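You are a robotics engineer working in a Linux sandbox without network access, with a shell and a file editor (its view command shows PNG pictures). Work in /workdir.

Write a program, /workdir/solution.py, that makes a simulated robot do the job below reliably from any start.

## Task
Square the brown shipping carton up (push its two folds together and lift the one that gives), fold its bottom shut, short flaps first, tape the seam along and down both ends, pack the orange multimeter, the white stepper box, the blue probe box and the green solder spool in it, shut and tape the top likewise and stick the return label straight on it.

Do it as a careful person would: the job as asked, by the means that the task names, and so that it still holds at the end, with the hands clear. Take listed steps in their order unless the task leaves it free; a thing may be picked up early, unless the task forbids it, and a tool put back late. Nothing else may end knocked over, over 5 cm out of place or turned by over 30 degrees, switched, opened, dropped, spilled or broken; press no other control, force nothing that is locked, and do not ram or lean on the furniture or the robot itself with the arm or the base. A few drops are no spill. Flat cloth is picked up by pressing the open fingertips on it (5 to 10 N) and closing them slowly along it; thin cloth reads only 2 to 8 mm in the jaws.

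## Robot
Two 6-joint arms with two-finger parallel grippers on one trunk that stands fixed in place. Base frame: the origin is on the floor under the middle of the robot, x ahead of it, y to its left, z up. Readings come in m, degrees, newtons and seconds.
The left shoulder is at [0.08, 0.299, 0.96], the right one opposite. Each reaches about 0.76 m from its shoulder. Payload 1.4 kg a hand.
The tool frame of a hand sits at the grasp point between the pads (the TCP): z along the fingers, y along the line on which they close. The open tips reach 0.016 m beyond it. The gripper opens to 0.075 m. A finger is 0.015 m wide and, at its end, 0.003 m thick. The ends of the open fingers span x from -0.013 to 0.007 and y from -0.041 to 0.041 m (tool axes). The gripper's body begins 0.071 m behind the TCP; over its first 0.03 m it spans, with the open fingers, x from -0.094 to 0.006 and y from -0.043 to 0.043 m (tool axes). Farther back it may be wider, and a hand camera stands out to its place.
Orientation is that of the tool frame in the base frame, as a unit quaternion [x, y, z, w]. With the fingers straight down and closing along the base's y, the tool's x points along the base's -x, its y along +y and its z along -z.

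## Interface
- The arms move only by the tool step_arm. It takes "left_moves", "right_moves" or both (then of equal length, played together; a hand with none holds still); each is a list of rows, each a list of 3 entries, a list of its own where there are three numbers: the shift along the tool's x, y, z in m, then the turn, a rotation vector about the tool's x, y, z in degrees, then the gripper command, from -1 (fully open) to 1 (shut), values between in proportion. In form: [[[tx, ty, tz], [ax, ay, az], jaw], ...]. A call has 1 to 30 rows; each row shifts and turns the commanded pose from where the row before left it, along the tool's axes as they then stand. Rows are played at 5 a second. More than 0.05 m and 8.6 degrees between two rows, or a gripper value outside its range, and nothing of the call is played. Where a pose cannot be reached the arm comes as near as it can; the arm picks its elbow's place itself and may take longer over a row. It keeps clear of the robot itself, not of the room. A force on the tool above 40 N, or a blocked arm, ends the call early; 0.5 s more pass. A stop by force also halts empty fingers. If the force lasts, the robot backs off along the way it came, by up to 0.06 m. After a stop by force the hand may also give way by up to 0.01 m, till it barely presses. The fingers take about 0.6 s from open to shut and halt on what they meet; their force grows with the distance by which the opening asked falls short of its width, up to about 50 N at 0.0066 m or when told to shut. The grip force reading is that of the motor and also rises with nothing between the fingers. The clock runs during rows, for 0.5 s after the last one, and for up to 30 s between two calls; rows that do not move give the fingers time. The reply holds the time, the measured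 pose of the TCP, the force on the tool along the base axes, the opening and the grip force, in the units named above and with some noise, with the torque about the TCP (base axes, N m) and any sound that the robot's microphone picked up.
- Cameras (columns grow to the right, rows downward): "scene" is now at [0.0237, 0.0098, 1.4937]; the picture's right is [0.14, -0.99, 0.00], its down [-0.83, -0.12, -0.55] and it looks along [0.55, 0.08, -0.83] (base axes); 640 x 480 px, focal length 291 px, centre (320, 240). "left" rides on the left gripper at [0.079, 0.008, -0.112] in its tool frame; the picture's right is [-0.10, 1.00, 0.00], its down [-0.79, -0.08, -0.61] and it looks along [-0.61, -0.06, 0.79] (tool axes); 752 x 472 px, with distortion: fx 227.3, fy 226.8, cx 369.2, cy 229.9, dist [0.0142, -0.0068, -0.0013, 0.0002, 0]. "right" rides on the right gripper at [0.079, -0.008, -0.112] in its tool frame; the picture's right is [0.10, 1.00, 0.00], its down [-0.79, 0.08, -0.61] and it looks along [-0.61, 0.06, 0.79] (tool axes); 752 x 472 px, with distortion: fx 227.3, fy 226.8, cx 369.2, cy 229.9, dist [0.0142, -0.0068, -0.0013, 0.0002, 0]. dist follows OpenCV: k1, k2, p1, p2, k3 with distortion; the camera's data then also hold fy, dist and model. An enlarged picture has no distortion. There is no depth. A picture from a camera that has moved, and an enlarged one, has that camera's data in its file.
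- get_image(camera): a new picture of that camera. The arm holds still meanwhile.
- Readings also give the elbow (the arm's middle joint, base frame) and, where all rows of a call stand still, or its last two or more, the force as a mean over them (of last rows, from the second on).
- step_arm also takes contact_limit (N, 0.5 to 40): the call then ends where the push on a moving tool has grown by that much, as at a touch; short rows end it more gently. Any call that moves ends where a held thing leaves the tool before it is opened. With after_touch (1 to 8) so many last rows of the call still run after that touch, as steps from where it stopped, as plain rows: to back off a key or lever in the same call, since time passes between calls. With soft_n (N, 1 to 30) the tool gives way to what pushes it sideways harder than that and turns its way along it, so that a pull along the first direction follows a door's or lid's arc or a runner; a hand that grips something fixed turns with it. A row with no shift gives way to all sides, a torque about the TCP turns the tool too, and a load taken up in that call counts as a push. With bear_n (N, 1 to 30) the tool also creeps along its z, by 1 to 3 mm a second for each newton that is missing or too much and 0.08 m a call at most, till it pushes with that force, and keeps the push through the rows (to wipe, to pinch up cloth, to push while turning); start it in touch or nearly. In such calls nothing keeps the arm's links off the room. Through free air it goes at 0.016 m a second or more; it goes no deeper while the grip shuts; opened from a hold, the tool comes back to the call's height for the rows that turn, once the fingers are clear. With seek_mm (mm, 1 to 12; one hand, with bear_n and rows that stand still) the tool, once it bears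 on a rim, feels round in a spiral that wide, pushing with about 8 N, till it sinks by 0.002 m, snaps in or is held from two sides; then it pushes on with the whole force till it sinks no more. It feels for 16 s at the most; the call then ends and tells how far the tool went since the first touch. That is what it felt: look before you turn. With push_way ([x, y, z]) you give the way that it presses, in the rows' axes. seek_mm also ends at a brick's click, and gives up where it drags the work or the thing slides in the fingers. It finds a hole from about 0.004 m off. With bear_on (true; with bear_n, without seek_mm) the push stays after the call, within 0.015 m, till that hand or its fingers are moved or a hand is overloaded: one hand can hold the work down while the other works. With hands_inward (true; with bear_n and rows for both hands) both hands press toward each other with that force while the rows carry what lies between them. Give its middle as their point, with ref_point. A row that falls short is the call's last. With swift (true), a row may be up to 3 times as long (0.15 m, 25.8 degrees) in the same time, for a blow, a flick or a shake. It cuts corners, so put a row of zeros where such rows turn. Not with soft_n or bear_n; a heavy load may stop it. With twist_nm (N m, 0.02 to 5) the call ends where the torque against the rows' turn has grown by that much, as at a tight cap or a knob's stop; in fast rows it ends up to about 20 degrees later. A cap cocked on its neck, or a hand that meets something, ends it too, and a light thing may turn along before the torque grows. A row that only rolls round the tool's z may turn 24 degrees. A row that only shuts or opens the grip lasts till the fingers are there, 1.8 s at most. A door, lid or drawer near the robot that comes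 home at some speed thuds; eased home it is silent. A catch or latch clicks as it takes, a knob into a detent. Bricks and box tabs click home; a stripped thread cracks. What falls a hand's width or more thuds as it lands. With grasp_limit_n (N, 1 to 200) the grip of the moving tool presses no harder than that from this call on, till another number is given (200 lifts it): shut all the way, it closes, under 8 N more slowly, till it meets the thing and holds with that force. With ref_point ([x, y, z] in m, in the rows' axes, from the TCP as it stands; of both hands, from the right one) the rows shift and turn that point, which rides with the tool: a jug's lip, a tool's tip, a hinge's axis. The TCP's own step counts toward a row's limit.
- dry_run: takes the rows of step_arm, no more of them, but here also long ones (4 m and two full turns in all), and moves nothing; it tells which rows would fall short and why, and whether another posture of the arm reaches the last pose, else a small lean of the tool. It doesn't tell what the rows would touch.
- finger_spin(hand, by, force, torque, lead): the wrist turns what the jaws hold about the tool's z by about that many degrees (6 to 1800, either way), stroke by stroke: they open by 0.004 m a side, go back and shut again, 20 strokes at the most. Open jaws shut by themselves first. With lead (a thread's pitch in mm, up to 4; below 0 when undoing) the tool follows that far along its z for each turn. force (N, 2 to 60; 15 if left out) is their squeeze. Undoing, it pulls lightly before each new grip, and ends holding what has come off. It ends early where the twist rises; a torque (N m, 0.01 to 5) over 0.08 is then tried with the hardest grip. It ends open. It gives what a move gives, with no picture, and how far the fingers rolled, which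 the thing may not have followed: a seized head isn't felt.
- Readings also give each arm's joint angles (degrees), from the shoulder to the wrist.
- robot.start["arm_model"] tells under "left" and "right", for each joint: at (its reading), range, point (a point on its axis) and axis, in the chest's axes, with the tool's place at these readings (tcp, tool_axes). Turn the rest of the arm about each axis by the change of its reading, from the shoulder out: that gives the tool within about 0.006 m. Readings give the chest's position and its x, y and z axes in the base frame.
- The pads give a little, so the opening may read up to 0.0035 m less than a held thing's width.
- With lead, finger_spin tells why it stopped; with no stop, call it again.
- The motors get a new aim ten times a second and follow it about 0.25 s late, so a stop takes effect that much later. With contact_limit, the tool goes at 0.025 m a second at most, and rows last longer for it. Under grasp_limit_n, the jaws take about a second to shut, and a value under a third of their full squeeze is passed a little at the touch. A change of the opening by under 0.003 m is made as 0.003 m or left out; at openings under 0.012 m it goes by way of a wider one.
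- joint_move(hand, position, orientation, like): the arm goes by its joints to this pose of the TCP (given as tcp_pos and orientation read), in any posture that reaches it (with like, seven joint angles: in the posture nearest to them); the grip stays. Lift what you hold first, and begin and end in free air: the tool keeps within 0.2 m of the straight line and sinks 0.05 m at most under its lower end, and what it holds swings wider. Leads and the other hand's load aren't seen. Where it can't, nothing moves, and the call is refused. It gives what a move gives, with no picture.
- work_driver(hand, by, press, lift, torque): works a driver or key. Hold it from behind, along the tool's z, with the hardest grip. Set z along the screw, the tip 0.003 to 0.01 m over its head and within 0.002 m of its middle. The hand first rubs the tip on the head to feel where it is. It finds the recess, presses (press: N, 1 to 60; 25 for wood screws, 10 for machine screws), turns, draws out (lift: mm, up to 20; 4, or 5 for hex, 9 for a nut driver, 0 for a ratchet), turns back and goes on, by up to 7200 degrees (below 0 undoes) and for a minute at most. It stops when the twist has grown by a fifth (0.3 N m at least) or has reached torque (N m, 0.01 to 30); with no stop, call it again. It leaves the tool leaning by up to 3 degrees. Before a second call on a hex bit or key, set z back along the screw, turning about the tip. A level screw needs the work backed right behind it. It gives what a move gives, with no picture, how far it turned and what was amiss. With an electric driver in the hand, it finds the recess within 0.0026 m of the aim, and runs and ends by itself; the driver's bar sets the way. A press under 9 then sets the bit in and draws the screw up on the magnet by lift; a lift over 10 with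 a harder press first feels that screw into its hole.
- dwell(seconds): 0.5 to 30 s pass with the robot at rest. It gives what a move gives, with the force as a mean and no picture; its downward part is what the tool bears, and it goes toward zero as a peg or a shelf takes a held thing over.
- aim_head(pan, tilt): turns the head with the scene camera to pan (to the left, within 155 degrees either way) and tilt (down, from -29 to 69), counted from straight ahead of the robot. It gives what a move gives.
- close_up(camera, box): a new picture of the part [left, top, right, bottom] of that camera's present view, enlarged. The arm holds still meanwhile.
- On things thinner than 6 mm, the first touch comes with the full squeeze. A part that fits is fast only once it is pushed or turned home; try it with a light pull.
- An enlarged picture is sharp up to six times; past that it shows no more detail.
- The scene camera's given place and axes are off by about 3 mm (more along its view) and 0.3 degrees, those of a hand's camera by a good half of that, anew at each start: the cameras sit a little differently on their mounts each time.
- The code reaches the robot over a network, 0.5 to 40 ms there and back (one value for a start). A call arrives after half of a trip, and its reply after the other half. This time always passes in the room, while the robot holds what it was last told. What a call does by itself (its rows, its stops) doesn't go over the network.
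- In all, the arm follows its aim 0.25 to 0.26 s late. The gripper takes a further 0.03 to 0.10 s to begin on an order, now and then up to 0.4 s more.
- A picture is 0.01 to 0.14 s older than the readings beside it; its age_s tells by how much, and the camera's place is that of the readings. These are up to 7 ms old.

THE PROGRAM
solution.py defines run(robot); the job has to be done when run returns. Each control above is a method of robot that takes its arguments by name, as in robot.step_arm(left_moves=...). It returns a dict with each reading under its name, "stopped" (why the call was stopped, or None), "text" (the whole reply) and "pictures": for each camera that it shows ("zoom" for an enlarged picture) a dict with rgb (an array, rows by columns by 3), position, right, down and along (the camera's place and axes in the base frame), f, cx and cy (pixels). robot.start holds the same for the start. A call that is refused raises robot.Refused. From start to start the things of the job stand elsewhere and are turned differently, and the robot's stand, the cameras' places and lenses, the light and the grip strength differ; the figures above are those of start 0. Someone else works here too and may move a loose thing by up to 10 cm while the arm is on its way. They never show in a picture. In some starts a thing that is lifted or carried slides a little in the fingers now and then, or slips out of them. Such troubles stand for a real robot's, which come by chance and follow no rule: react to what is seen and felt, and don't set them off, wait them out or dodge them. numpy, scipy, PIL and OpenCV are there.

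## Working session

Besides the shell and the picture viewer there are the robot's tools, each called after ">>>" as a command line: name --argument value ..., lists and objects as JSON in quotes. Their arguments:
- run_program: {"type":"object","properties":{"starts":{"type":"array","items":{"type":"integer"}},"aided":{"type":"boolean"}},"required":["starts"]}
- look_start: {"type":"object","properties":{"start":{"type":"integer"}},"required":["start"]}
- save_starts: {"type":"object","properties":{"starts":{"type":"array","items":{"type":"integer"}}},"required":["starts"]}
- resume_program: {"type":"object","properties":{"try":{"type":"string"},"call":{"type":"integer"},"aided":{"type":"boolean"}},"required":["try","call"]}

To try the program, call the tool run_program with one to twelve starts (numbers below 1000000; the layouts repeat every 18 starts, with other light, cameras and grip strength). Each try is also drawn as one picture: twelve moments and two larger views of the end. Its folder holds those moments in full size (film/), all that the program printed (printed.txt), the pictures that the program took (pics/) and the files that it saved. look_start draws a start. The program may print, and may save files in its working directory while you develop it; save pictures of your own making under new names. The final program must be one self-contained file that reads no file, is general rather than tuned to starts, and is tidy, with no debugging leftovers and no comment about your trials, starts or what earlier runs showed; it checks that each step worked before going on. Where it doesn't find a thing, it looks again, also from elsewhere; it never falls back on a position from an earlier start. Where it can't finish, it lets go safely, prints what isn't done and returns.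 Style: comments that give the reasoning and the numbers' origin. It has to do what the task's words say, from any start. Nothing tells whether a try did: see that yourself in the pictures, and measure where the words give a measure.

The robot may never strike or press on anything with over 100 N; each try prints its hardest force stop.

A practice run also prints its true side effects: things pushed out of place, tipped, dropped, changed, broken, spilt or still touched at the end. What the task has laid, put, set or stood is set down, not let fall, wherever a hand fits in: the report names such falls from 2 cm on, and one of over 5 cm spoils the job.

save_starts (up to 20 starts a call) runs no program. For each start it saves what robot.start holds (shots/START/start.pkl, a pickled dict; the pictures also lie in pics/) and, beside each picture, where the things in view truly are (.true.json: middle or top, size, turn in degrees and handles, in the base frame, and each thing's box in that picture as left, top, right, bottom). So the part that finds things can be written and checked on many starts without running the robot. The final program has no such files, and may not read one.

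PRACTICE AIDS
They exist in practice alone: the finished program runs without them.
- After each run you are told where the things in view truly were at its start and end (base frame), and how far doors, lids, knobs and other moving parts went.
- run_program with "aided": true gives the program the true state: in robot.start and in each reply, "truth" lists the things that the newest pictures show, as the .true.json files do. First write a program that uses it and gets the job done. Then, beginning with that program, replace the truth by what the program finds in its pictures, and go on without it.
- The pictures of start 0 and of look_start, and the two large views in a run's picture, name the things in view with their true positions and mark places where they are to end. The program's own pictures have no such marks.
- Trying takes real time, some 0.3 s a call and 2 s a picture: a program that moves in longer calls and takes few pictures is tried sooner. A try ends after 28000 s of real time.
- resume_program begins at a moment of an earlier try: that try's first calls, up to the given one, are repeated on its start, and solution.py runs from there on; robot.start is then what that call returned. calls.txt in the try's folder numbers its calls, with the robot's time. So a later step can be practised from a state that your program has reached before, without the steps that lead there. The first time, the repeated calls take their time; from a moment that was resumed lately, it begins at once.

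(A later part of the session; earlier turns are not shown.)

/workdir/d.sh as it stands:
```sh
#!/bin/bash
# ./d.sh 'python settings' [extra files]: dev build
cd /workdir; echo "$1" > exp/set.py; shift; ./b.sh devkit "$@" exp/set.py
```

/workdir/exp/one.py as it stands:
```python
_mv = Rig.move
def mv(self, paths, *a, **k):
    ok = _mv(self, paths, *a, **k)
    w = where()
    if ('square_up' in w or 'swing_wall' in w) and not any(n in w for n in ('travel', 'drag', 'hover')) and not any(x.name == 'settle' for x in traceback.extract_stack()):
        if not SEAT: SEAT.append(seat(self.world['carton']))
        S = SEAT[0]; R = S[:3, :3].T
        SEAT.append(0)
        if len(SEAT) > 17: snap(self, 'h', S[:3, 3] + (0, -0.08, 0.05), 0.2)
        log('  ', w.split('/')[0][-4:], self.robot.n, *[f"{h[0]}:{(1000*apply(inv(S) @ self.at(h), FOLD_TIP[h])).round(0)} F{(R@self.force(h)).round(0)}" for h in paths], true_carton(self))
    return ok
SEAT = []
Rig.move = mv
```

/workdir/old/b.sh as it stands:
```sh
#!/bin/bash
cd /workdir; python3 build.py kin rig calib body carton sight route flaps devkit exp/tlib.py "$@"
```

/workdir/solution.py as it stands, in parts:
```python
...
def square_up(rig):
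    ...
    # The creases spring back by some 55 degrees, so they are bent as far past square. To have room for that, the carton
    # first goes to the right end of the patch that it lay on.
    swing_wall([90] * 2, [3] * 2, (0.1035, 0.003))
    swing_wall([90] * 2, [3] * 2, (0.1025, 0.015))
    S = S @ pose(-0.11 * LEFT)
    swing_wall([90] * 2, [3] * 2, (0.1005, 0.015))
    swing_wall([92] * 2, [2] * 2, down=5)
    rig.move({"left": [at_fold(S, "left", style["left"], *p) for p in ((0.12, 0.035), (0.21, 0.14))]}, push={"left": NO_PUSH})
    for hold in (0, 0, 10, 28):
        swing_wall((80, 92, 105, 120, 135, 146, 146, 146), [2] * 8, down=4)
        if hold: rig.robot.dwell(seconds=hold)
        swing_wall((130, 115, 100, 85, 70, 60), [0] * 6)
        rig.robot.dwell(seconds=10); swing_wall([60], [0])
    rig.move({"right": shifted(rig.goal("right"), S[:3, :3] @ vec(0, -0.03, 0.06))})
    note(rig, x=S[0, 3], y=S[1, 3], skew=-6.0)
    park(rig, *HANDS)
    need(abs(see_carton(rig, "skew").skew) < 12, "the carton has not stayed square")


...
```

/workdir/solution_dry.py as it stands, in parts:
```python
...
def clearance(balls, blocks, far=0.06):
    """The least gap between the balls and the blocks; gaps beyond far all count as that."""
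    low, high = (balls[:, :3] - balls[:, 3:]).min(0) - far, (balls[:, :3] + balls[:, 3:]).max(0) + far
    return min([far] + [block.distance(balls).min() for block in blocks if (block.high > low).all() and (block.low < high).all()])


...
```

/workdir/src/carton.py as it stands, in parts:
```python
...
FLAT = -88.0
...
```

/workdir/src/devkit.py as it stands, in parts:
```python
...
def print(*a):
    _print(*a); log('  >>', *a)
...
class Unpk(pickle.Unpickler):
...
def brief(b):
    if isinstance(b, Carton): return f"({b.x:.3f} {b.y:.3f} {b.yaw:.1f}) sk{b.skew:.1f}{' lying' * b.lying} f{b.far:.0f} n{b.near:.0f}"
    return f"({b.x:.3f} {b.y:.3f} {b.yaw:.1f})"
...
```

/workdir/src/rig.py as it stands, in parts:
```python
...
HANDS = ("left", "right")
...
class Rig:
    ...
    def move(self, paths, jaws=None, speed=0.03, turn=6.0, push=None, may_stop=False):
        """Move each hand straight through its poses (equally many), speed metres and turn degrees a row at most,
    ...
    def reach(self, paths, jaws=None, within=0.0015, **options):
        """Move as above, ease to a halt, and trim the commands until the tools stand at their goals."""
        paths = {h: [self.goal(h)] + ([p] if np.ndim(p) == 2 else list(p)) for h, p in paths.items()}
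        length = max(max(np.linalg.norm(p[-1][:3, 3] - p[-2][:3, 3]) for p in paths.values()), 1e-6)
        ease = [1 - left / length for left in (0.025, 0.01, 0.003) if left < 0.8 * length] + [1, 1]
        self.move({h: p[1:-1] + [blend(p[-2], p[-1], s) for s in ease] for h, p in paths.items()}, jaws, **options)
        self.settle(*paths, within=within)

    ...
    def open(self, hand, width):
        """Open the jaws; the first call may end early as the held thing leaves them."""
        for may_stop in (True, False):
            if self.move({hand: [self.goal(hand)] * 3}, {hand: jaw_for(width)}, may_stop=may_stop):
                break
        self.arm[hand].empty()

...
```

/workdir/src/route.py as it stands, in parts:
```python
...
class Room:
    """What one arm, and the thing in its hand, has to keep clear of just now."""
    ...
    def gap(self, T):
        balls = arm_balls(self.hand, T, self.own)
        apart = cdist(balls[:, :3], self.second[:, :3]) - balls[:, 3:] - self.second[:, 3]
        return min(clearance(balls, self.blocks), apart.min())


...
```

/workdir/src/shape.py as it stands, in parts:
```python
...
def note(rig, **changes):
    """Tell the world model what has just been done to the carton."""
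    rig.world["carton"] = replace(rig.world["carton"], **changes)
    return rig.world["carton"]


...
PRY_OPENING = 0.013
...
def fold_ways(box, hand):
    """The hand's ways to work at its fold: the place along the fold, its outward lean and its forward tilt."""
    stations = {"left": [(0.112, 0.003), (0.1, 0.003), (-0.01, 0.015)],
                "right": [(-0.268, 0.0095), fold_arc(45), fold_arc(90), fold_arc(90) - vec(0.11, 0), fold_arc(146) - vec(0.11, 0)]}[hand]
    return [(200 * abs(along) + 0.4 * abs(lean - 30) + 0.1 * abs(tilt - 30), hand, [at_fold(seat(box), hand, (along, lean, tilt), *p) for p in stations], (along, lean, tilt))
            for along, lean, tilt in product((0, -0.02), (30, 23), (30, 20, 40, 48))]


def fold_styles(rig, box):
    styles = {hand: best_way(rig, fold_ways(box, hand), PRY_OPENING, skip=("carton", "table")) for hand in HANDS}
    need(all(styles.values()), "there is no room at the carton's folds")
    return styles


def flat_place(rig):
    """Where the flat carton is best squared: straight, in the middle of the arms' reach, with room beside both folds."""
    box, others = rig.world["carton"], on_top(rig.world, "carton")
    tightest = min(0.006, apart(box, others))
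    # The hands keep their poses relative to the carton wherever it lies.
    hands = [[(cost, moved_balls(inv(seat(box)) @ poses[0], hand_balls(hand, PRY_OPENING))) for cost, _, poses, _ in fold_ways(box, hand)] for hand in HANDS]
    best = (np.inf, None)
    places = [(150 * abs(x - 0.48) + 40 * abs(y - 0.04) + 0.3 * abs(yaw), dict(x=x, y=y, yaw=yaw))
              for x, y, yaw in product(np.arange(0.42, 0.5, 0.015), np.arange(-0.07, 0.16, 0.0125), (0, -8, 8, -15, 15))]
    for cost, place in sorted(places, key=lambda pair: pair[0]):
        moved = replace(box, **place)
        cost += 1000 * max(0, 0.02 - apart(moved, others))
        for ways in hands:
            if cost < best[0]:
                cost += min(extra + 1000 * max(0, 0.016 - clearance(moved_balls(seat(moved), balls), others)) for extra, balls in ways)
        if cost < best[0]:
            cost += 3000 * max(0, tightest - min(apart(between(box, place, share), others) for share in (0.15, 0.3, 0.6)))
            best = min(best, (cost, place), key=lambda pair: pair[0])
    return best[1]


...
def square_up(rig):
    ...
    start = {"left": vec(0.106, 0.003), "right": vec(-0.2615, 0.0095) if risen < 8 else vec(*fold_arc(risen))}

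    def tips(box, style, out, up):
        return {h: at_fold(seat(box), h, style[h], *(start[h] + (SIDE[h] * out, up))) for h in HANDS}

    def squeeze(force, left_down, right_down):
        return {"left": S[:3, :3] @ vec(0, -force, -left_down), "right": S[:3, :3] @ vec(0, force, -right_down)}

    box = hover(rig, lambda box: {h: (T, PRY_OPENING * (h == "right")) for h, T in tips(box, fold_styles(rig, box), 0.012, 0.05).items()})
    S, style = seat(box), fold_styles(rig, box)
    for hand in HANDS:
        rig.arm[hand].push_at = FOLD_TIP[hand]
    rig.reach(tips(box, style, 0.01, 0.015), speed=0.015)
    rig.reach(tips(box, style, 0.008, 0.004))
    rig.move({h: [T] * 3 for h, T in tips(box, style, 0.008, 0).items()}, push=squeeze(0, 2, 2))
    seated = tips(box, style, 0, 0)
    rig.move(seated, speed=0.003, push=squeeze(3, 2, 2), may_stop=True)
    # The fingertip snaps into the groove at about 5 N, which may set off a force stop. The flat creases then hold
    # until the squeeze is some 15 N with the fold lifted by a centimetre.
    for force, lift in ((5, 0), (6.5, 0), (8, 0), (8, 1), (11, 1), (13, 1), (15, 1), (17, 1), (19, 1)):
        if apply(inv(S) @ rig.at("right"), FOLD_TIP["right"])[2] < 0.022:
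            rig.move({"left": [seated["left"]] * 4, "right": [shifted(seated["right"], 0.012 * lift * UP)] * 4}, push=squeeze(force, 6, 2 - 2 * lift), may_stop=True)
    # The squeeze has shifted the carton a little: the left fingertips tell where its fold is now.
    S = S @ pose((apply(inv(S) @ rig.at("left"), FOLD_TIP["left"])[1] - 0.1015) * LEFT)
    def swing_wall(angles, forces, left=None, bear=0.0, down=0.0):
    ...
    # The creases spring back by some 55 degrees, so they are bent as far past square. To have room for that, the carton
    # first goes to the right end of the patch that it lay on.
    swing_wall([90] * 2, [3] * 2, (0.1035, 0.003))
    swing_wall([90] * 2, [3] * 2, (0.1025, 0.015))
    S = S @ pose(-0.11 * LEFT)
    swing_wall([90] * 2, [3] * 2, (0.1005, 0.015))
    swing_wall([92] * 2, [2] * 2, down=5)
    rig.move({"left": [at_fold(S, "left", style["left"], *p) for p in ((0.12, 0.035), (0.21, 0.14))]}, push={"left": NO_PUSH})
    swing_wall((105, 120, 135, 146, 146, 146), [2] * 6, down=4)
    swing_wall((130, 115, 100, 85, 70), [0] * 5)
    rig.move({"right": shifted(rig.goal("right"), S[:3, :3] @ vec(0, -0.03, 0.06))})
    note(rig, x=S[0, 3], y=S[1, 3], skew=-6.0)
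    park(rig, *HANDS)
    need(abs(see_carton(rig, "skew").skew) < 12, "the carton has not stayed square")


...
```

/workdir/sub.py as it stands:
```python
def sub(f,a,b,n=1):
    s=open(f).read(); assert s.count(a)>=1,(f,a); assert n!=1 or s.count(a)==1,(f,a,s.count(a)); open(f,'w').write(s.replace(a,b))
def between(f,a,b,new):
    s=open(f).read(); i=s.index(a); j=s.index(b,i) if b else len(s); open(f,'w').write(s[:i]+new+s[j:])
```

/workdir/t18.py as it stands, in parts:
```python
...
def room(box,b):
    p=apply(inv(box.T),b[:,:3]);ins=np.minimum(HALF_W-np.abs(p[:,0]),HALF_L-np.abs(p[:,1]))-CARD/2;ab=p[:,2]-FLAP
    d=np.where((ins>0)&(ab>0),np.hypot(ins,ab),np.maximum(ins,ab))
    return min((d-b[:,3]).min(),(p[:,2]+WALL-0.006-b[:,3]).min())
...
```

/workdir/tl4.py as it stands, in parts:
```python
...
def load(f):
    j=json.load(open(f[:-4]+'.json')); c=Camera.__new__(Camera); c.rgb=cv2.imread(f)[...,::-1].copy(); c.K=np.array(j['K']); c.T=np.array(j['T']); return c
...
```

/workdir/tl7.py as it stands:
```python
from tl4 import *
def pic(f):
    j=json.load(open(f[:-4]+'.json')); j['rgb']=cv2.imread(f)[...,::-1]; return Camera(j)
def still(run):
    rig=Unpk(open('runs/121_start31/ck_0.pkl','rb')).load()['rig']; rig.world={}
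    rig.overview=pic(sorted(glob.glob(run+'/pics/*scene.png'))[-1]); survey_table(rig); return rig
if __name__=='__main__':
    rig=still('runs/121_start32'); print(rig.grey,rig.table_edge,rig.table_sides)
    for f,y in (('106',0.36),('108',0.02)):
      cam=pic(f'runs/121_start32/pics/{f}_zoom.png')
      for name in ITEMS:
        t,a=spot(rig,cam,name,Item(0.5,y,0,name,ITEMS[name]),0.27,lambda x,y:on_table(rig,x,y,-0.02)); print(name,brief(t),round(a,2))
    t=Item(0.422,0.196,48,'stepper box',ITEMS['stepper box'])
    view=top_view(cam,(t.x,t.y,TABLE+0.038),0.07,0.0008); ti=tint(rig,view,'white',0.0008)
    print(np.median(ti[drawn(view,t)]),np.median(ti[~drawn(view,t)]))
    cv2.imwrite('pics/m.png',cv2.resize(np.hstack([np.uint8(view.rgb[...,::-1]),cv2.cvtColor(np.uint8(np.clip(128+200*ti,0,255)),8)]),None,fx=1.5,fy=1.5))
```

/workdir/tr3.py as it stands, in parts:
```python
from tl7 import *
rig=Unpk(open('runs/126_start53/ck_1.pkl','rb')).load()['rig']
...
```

```bash
cd /workdir && cat > /tmp/e.py <<'EOF'
from sub import *
import shutil
sub('src/shape.py', '''{"left": [(0.112, 0.003), (0.1, 0.003), (-0.01, 0.015)],
                "right": [(-0.268, 0.0095),''', '''{"left": [(0.121, 0.003), (0.1, 0.003), (-0.01, 0.015)],
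                "right": [(-0.277, 0.0095),''')
sub('src/shape.py', 'max(0, 0.016 - clearance(moved_balls', 'max(0, 0.01 - clearance(moved_balls')
sub('src/shape.py', 'fold_styles(rig, box), 0.012, 0.05)', 'fold_styles(rig, box), 0.016, 0.05)')
sub('src/shape.py', '''    rig.reach(tips(box, style, 0.01, 0.015), speed=0.015)
    rig.reach(tips(box, style, 0.008, 0.004))
    rig.move({h: [T] * 3 for h, T in tips(box, style, 0.008, 0).items()}, push=squeeze(0, 2, 2))
''', '''    rig.reach(tips(box, style, 0.015, 0.015), speed=0.015)
    rig.reach(tips(box, style, 0.015, 0.005))
    rig.move({h: [T] * 3 for h, T in tips(box, style, 0.014, 0).items()}, push=squeeze(0, 2, 2), may_stop=True)
''')
shutil.copy('src/shape.py','/tmp/shape.bak')
sub('src/shape.py', '''    swing_wall((105, 120, 135, 146, 146, 146), [2] * 6, down=4)
    swing_wall((130, 115, 100, 85, 70), [0] * 5)
''', '''    for hold in (0, 0, 10, 28):
        swing_wall((80, 92, 105, 120, 135, 146, 146, 146), [2] * 8, down=4)
        if hold: rig.robot.dwell(seconds=hold)
        swing_wall((130, 115, 100, 85, 70, 60), [0] * 6)
        rig.robot.dwell(seconds=10); swing_wall([60], [0])
''')
EOF
python3 /tmp/e.py; ./d.sh 'FROM, UNTIL, TRIES, VERBOSE = ("126_start37","1"), 1, 1, True' exp/one.py; cp /tmp/shape.bak src/shape.py
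cat > tr4.py <<'EOF'
from tl7 import *
def cks(k):
    out={}
    for f in sorted(glob.glob(f'runs/1[1-9]?_*/ck_{k}.pkl')):
        s=int(f.split('start')[1].split('/')[0]); out[s%18]=f
    return sorted(out.items())
def get(f):
    rig=Unpk(open(f,'rb')).load()['rig']
    for a in rig.arm.values(): a.__dict__.setdefault('adrift',False)
    return rig
if __name__=='__main__':
  for lay,f in cks(1):
    rig=get(f); note(rig,skew=FLAT); p=flat_place(rig); box=note(rig,**p)
    try:
        st=fold_styles(rig,box); g=[]
        for h in HANDS:
            w=[w for w in fold_ways(box,h) if w[3]==st[h]][0]; room=Room(rig,h,PRY_OPENING,("carton","table")); g.append(round(1000*min(room.gap(T) for T in w[2])))
        print(lay,brief(box)[:22],st['left'],st['right'],g,end=' | ')
    except Failed as e: print(lay,e)
EOF
sed -i 's/^from tl7 import \*/from tl7 import *\nfrom builtins import print/' tr4.py; python3 tr4.py
```

```text
0 (0.465 0.030 0.0) sk-8 (0, 30, 40) (0, 30, 48) [15, 18] | 1 (0.420 -0.070 0.0) sk- (0, 23, 48) (0, 30, 48) [12, 14] | 2 (0.465 0.055 0.0) sk-8 (0, 30, 40) (0, 30, 48) [17, 19] | 3 (0.480 -0.070 -8.0) sk (0, 23, 20) (0, 30, 30) [13, 20] | 4 (0.480 0.117 0.0) sk-8 (0, 30, 30) (0, 30, 48) [18, 11] | 5 (0.420 -0.058 0.0) sk- (0, 30, 40) (0, 30, 48) [12, 10] | 6 (0.450 -0.033 0.0) sk- (0, 23, 40) (0, 30, 40) [12, 17] | 7 (0.420 -0.033 0.0) sk- (0, 23, 30) (0, 30, 48) [5, 13] | 8 (0.420 0.042 0.0) sk-8 (0, 30, 30) (0, 23, 48) [20, 10] | 9 (0.480 0.005 0.0) sk-8 (0, 30, 30) (0, 30, 20) [14, 14] | 10 (0.480 -0.033 0.0) sk- (0, 30, 30) (0, 30, 30) [12, 11] | 11 (0.435 -0.020 -8.0) sk (0, 23, 30) (0, 30, 30) [11, 14] | 12 (0.480 -0.008 0.0) sk- (0, 30, 20) (0, 30, 30) [10, 13] | 13 (0.480 0.067 0.0) sk-8 (0, 30, 30) (0, 30, 30) [20, 20] | 14 (0.480 -0.070 15.0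) sk (0, 23, 30) (0, 30, 30) [10, 12] | 15 (0.480 0.042 0.0) sk-8 (0, 30, 30) (0, 30, 30) [19, 18] | 16 (0.480 -0.033 0.0) sk- (0, 23, 30) (0, 30, 48) [10, 13] | 17 (0.450 0.080 0.0) sk-8 (0, 30, 48) (0, 30, 30) [20, 12] | 
```

>>> resume_program --try "126_start37" --call 113 --aided true

```text
start 37: the program ran to its end; ended at 424 s after 91 calls; force stops 0; side effects: none; picture: runs/132_start37/film.png
truly, at the start (base frame, m): brown shipping carton middle [0.403, 0.024, 0.742], turned -80.0 degrees; orange multimeter middle [0.353, 0.219, 0.755], turned 94.0 degrees; brown shipping carton inside top [0.364, 0.017, 0.818], turned -80.0 degrees; white stepper box middle [0.348, 0.369, 0.759], turned 26.0 degrees; blue probe box middle [0.476, 0.38, 0.752], turned -136.0 degrees; green solder spool middle [0.486, -0.5, 0.754], turned -4.0 degrees; return label middle [0.49, 0.26, 0.815], turned -101.0 degrees; white sleeve middle [0.349, 0.564, 0.762], turned 90.0 degrees; white sleeve middle [0.349, 0.538, 0.762], turned 90.0 degrees; white sleeve middle [0.349, 0.512, 0.762], turned 90.0 degrees; red thumb nut middle [0.308, 0.634, 0.746], turned -90.0 degrees; white sleeve middle [0.349, 0.486, 0.762], turned 90.0 degrees; ball castor middle [0.394, 0.525, 0.765], turned -90.0 degrees; red thumb nut middle [0.359, 0.634, 0.746], turned -90.0 degrees; red thumb nut middle [0.308, 0.69, 0.746], turned -90.0 degrees; red thumb nut middle [0.359, 0.69, 0.746], turned -90.0 degrees
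truly, at the end (base frame, m): brown shipping carton middle [0.464, 0.012, 0.742], turned -101.0 degrees; orange multimeter middle [0.353, 0.219, 0.755], turned 94.0 degrees; brown shipping carton inside top [0.425, 0.019, 0.818], turned -101.0 degrees; white stepper box middle [0.348, 0.369, 0.759], turned 26.0 degrees; blue probe box middle [0.476, 0.38, 0.752], turned -136.0 degrees; green solder spool middle [0.486, -0.5, 0.754], turned -4.0 degrees; return label middle [0.49, 0.26, 0.815], turned -101.0 degrees; white sleeve middle [0.349, 0.564, 0.762], turned 90.0 degrees; white sleeve middle [0.349, 0.538, 0.762], turned 90.0 degrees; white sleeve middle [0.349, 0.512, 0.762], turned 90.0 degrees; digit tube middle [0.407, -0.619, 0.778], turned -82.0 degrees; white sleeve middle [0.349, 0.486, 0.762], turned 90.0 degrees; red thumb nut middle [0.308, 0.634, 0.746], turned -90.0 degrees; ball castor middle [0.394, 0.525, 0.765], turned -90.0 degrees; digit tube middle [0.407, -0.665, 0.778], turned -104.0 degrees; red thumb nut middle [0.359, 0.634, 0.746], turned -90.0 degrees
truly, parts that move: brown shipping carton left wall turns from 90 (shut) to 0 (open) degrees: 2 at the start, 2 to 135 on the way, 82.5 at the end; brown shipping carton left top flap turns from 90 (shut) to 0 (open) degrees: 0 at the start, 0 to 0 on the way, 0 at the end; brown shipping carton front top flap turns from 90 (shut) to 0 (open) degrees: 0 at the start, 0 to 0 on the way, 0 at the end; brown shipping carton left bottom flap turns from 90 (shut) to 0 (open) degrees: 0 at the start, 0 to 0 on the way, 0 at the end; brown shipping carton front bottom flap turns from 90 (shut) to 0 (open) degrees: 0 at the start, 0 to 1.3 on the way, 1.1 at the end; brown shipping carton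 back wall turns from 90 (shut) to 0 (open) degrees: 178 at the start, 45 to 178 on the way, 97.5 at the end; brown shipping carton back top flap turns from 90 (shut) to 0 (open) degrees: 0 at the start, 0 to 0 on the way, 0 at the end; brown shipping carton back bottom flap turns from 90 (shut) to 0 (open) degrees: 0 at the start, 0 to 0 on the way, 0 at the end
```

```bash
cd /workdir && cat runs/132_start37/log.txt | sed 's/\. / /g; s/  */ /g; s/\.\]/]/g' | cut -c1-130 | tail -n 17
```

```text
 1496 165 l:[ 9 115 145] F[-1 -1 -5] [0.44, -0.122, 0.742] y-87 t0 LW=101 
 1480 167 r:[ -8 -73 111] F[-6 -7 14] [0.45, -0.073, 0.742] y-91 t0 LW=135 
 1480 169 r:[ -21 -282 130] F[-6 4 1] [0.44, -0.094, 0.742] y-91 t0 LW=86 
 1480 172 r:[ -19 -283 132] F[-5 4 1] [0.44, -0.094, 0.742] y-91 t0 LW=86 
 1480 175 r:[-56 -92 50] F[-4 -4 5] [0.45, 0.005, 0.742] y-105 t0 LW=84 
 1480 177 r:[ -21 -281 129] F[-6 4 1] [0.454, 0.007, 0.742] y-104 t0 LW=83 
 1480 180 r:[ -19 -282 132] F[-5 4 1] [0.454, 0.007, 0.742] y-104 t0 LW=83 
 1480 183 r:[-56 -91 50] F[-3 -4 4] [0.455, 0.007, 0.742] y-104 t0 LW=83 
 1480 186 r:[ -20 -281 133] F[-6 4 -0] [0.462, 0.011, 0.742] y-101 t0 LW=83 
 1480 189 r:[ -18 -282 134] F[-5 4 1] [0.462, 0.011, 0.742] y-101 t0 LW=83 
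 1480 192 r:[-56 -90 52] F[-3 -3 4] [0.462, 0.011, 0.742] y-101 t0 LW=83 
 1480 195 r:[ -21 -281 131] F[-5 5 1] [0.464, 0.012, 0.742] y-101 t0 LW=82 
 1480 198 r:[ -19 -282 133] F[-5 4 1] [0.464, 0.012, 0.742] y-101 t0 LW=82 
 1502 200 r:[ -16 -312 199] F[ 1 2 -5] [0.464, 0.012, 0.742] y-101 t0 LW=82 
 see 203 square_up:1505/see_carton:2454 (0.428 -0.096 2.5) sk-6.0 lying f0 n0 -> (0.457 0.005 -10.7) sk-7.4 lying f0 n0 | [0.464, 
 (0.457 0.005 -10.7) sk-7.4 lying f0 n0 | [0.464, 0.012, 0.742] y-101 t0 
== end [call 204 t 423]
```

```bash
cd /workdir && ls && wc -l src/* && cat b.sh d.sh && cat exp/one.py && cat ll.sh
```

```text
b.sh
boxfit.py
build.py
crop.py
d.sh
dev.py
dry.sh
dry_pack.py
exp
fake.py
fitm.py
fitm2.py
handview.py
kin_test.py
l.sh
last.sh
lay.py
ll.sh
log.txt
match.py
mont.py
mt.py
o0.txt
o1.txt
old
pd.py
pfit.py
pics
runs
sfm.py
shots
solution.py
solution_dry.py
src
src_old1
start0
stiff.py
sub.py
t1.py
t10.py
t11.py
t12.py
t13.py
t14.py
t15.py
t16.py
t17.py
t18.py
t19.py
t2.py
t20.py
t21.py
t22.py
t3.py
t4.py
t5.py
t6.py
t7.py
t8.py
t9.py
tc1.py
tf1.py
tf2.py
tg1.py
tg2.py
tg3.py
tg4.py
tl1.py
tl2.py
tl3.py
tl4.py
tl5.py
tl6.py
tl7.py
tl8.py
tl9.py
tm1.py
tm2.py
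tm3.py
tm4.py
tm5.py
tp1.py
tq1.py
tq2.py
tr1.py
tr2.py
tr3.py
tr4.py
truthtab.py
tt2.py
world.py
    72 src/body.py
   103 src/calib.py
    67 src/carton.py
   185 src/devkit.py
   205 src/find.py
   128 src/flaps.py
   127 src/kin.py
   157 src/label.py
   122 src/main.py
   152 src/pack.py
   314 src/rig.py
    93 src/route.py
   339 src/shape.py
   172 src/sight.py
   214 src/tape.py
   121 src/things.py
  2571 total
#!/bin/bash
cd /workdir; python3 build.py kin rig body carton things route calib sight find shape flaps tape pack label main "$@"
#!/bin/bash
# ./d.sh 'python settings' [extra files]: dev build
cd /workdir; echo "$1" > exp/set.py; shift; ./b.sh devkit "$@" exp/set.py
_mv = Rig.move
def mv(self, paths, *a, **k):
    ok = _mv(self, paths, *a, **k)
    w = where()
    if ('square_up' in w or 'swing_wall' in w) and not any(n in w for n in ('travel', 'drag', 'hover')) and not any(x.name == 'settle' for x in traceback.extract_stack()):
        if not SEAT: SEAT.append(seat(self.world['carton']))
        S = SEAT[0]; R = S[:3, :3].T
        SEAT.append(0)
        if len(SEAT) > 17: snap(self, 'h', S[:3, 3] + (0, -0.08, 0.05), 0.2)
        log('  ', w.split('/')[0][-4:], self.robot.n, *[f"{h[0]}:{(1000*apply(inv(S) @ self.at(h), FOLD_TIP[h])).round(0)} F{(R@self.force(h)).round(0)}" for h in paths], true_carton(self))
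    return ok
SEAT = []
Rig.move = mv
#!/bin/bash
# ./ll.sh N: compact logs of the last N runs (step lines folded)
for d in $(ls -d /workdir/runs/* | tail -${1:-1}); do echo "## $d"; python3 - $d/log.txt <<'P'
import sys,re
try: L=open(sys.argv[1]).read().split('\n')
except Exception as e: print(e); sys.exit()
out=[];head=None
for i,l in enumerate(L):
    l=re.sub(r'/see_carton:\d*','',l); l=re.sub(r'\. ',' ',l); l=re.sub(r' +',' ',l).replace('[ ','[').replace('.]',']')
    if l.startswith('found') or not l.strip(): continue
    if l.startswith('=='):
        m=re.match(r'== (\w+).*\[call (\d+) t (\d+)',l); head=f"={m[1]}@{m[2]}" if m else l
        if m and m[1]=='end': print(head,'t',m[3]); 
        continue
    if re.match(r' \(0\.\d+ .*\|',l) and (i+1<len(L) and L[i+1].startswith('==')): continue
    if 'heard: snap' in l and 'roll' in l and '-v' not in sys.argv: l=' snap@'+l.split()[2]
    if head: print(head); head=None
    print(l[:170])
P
done
```

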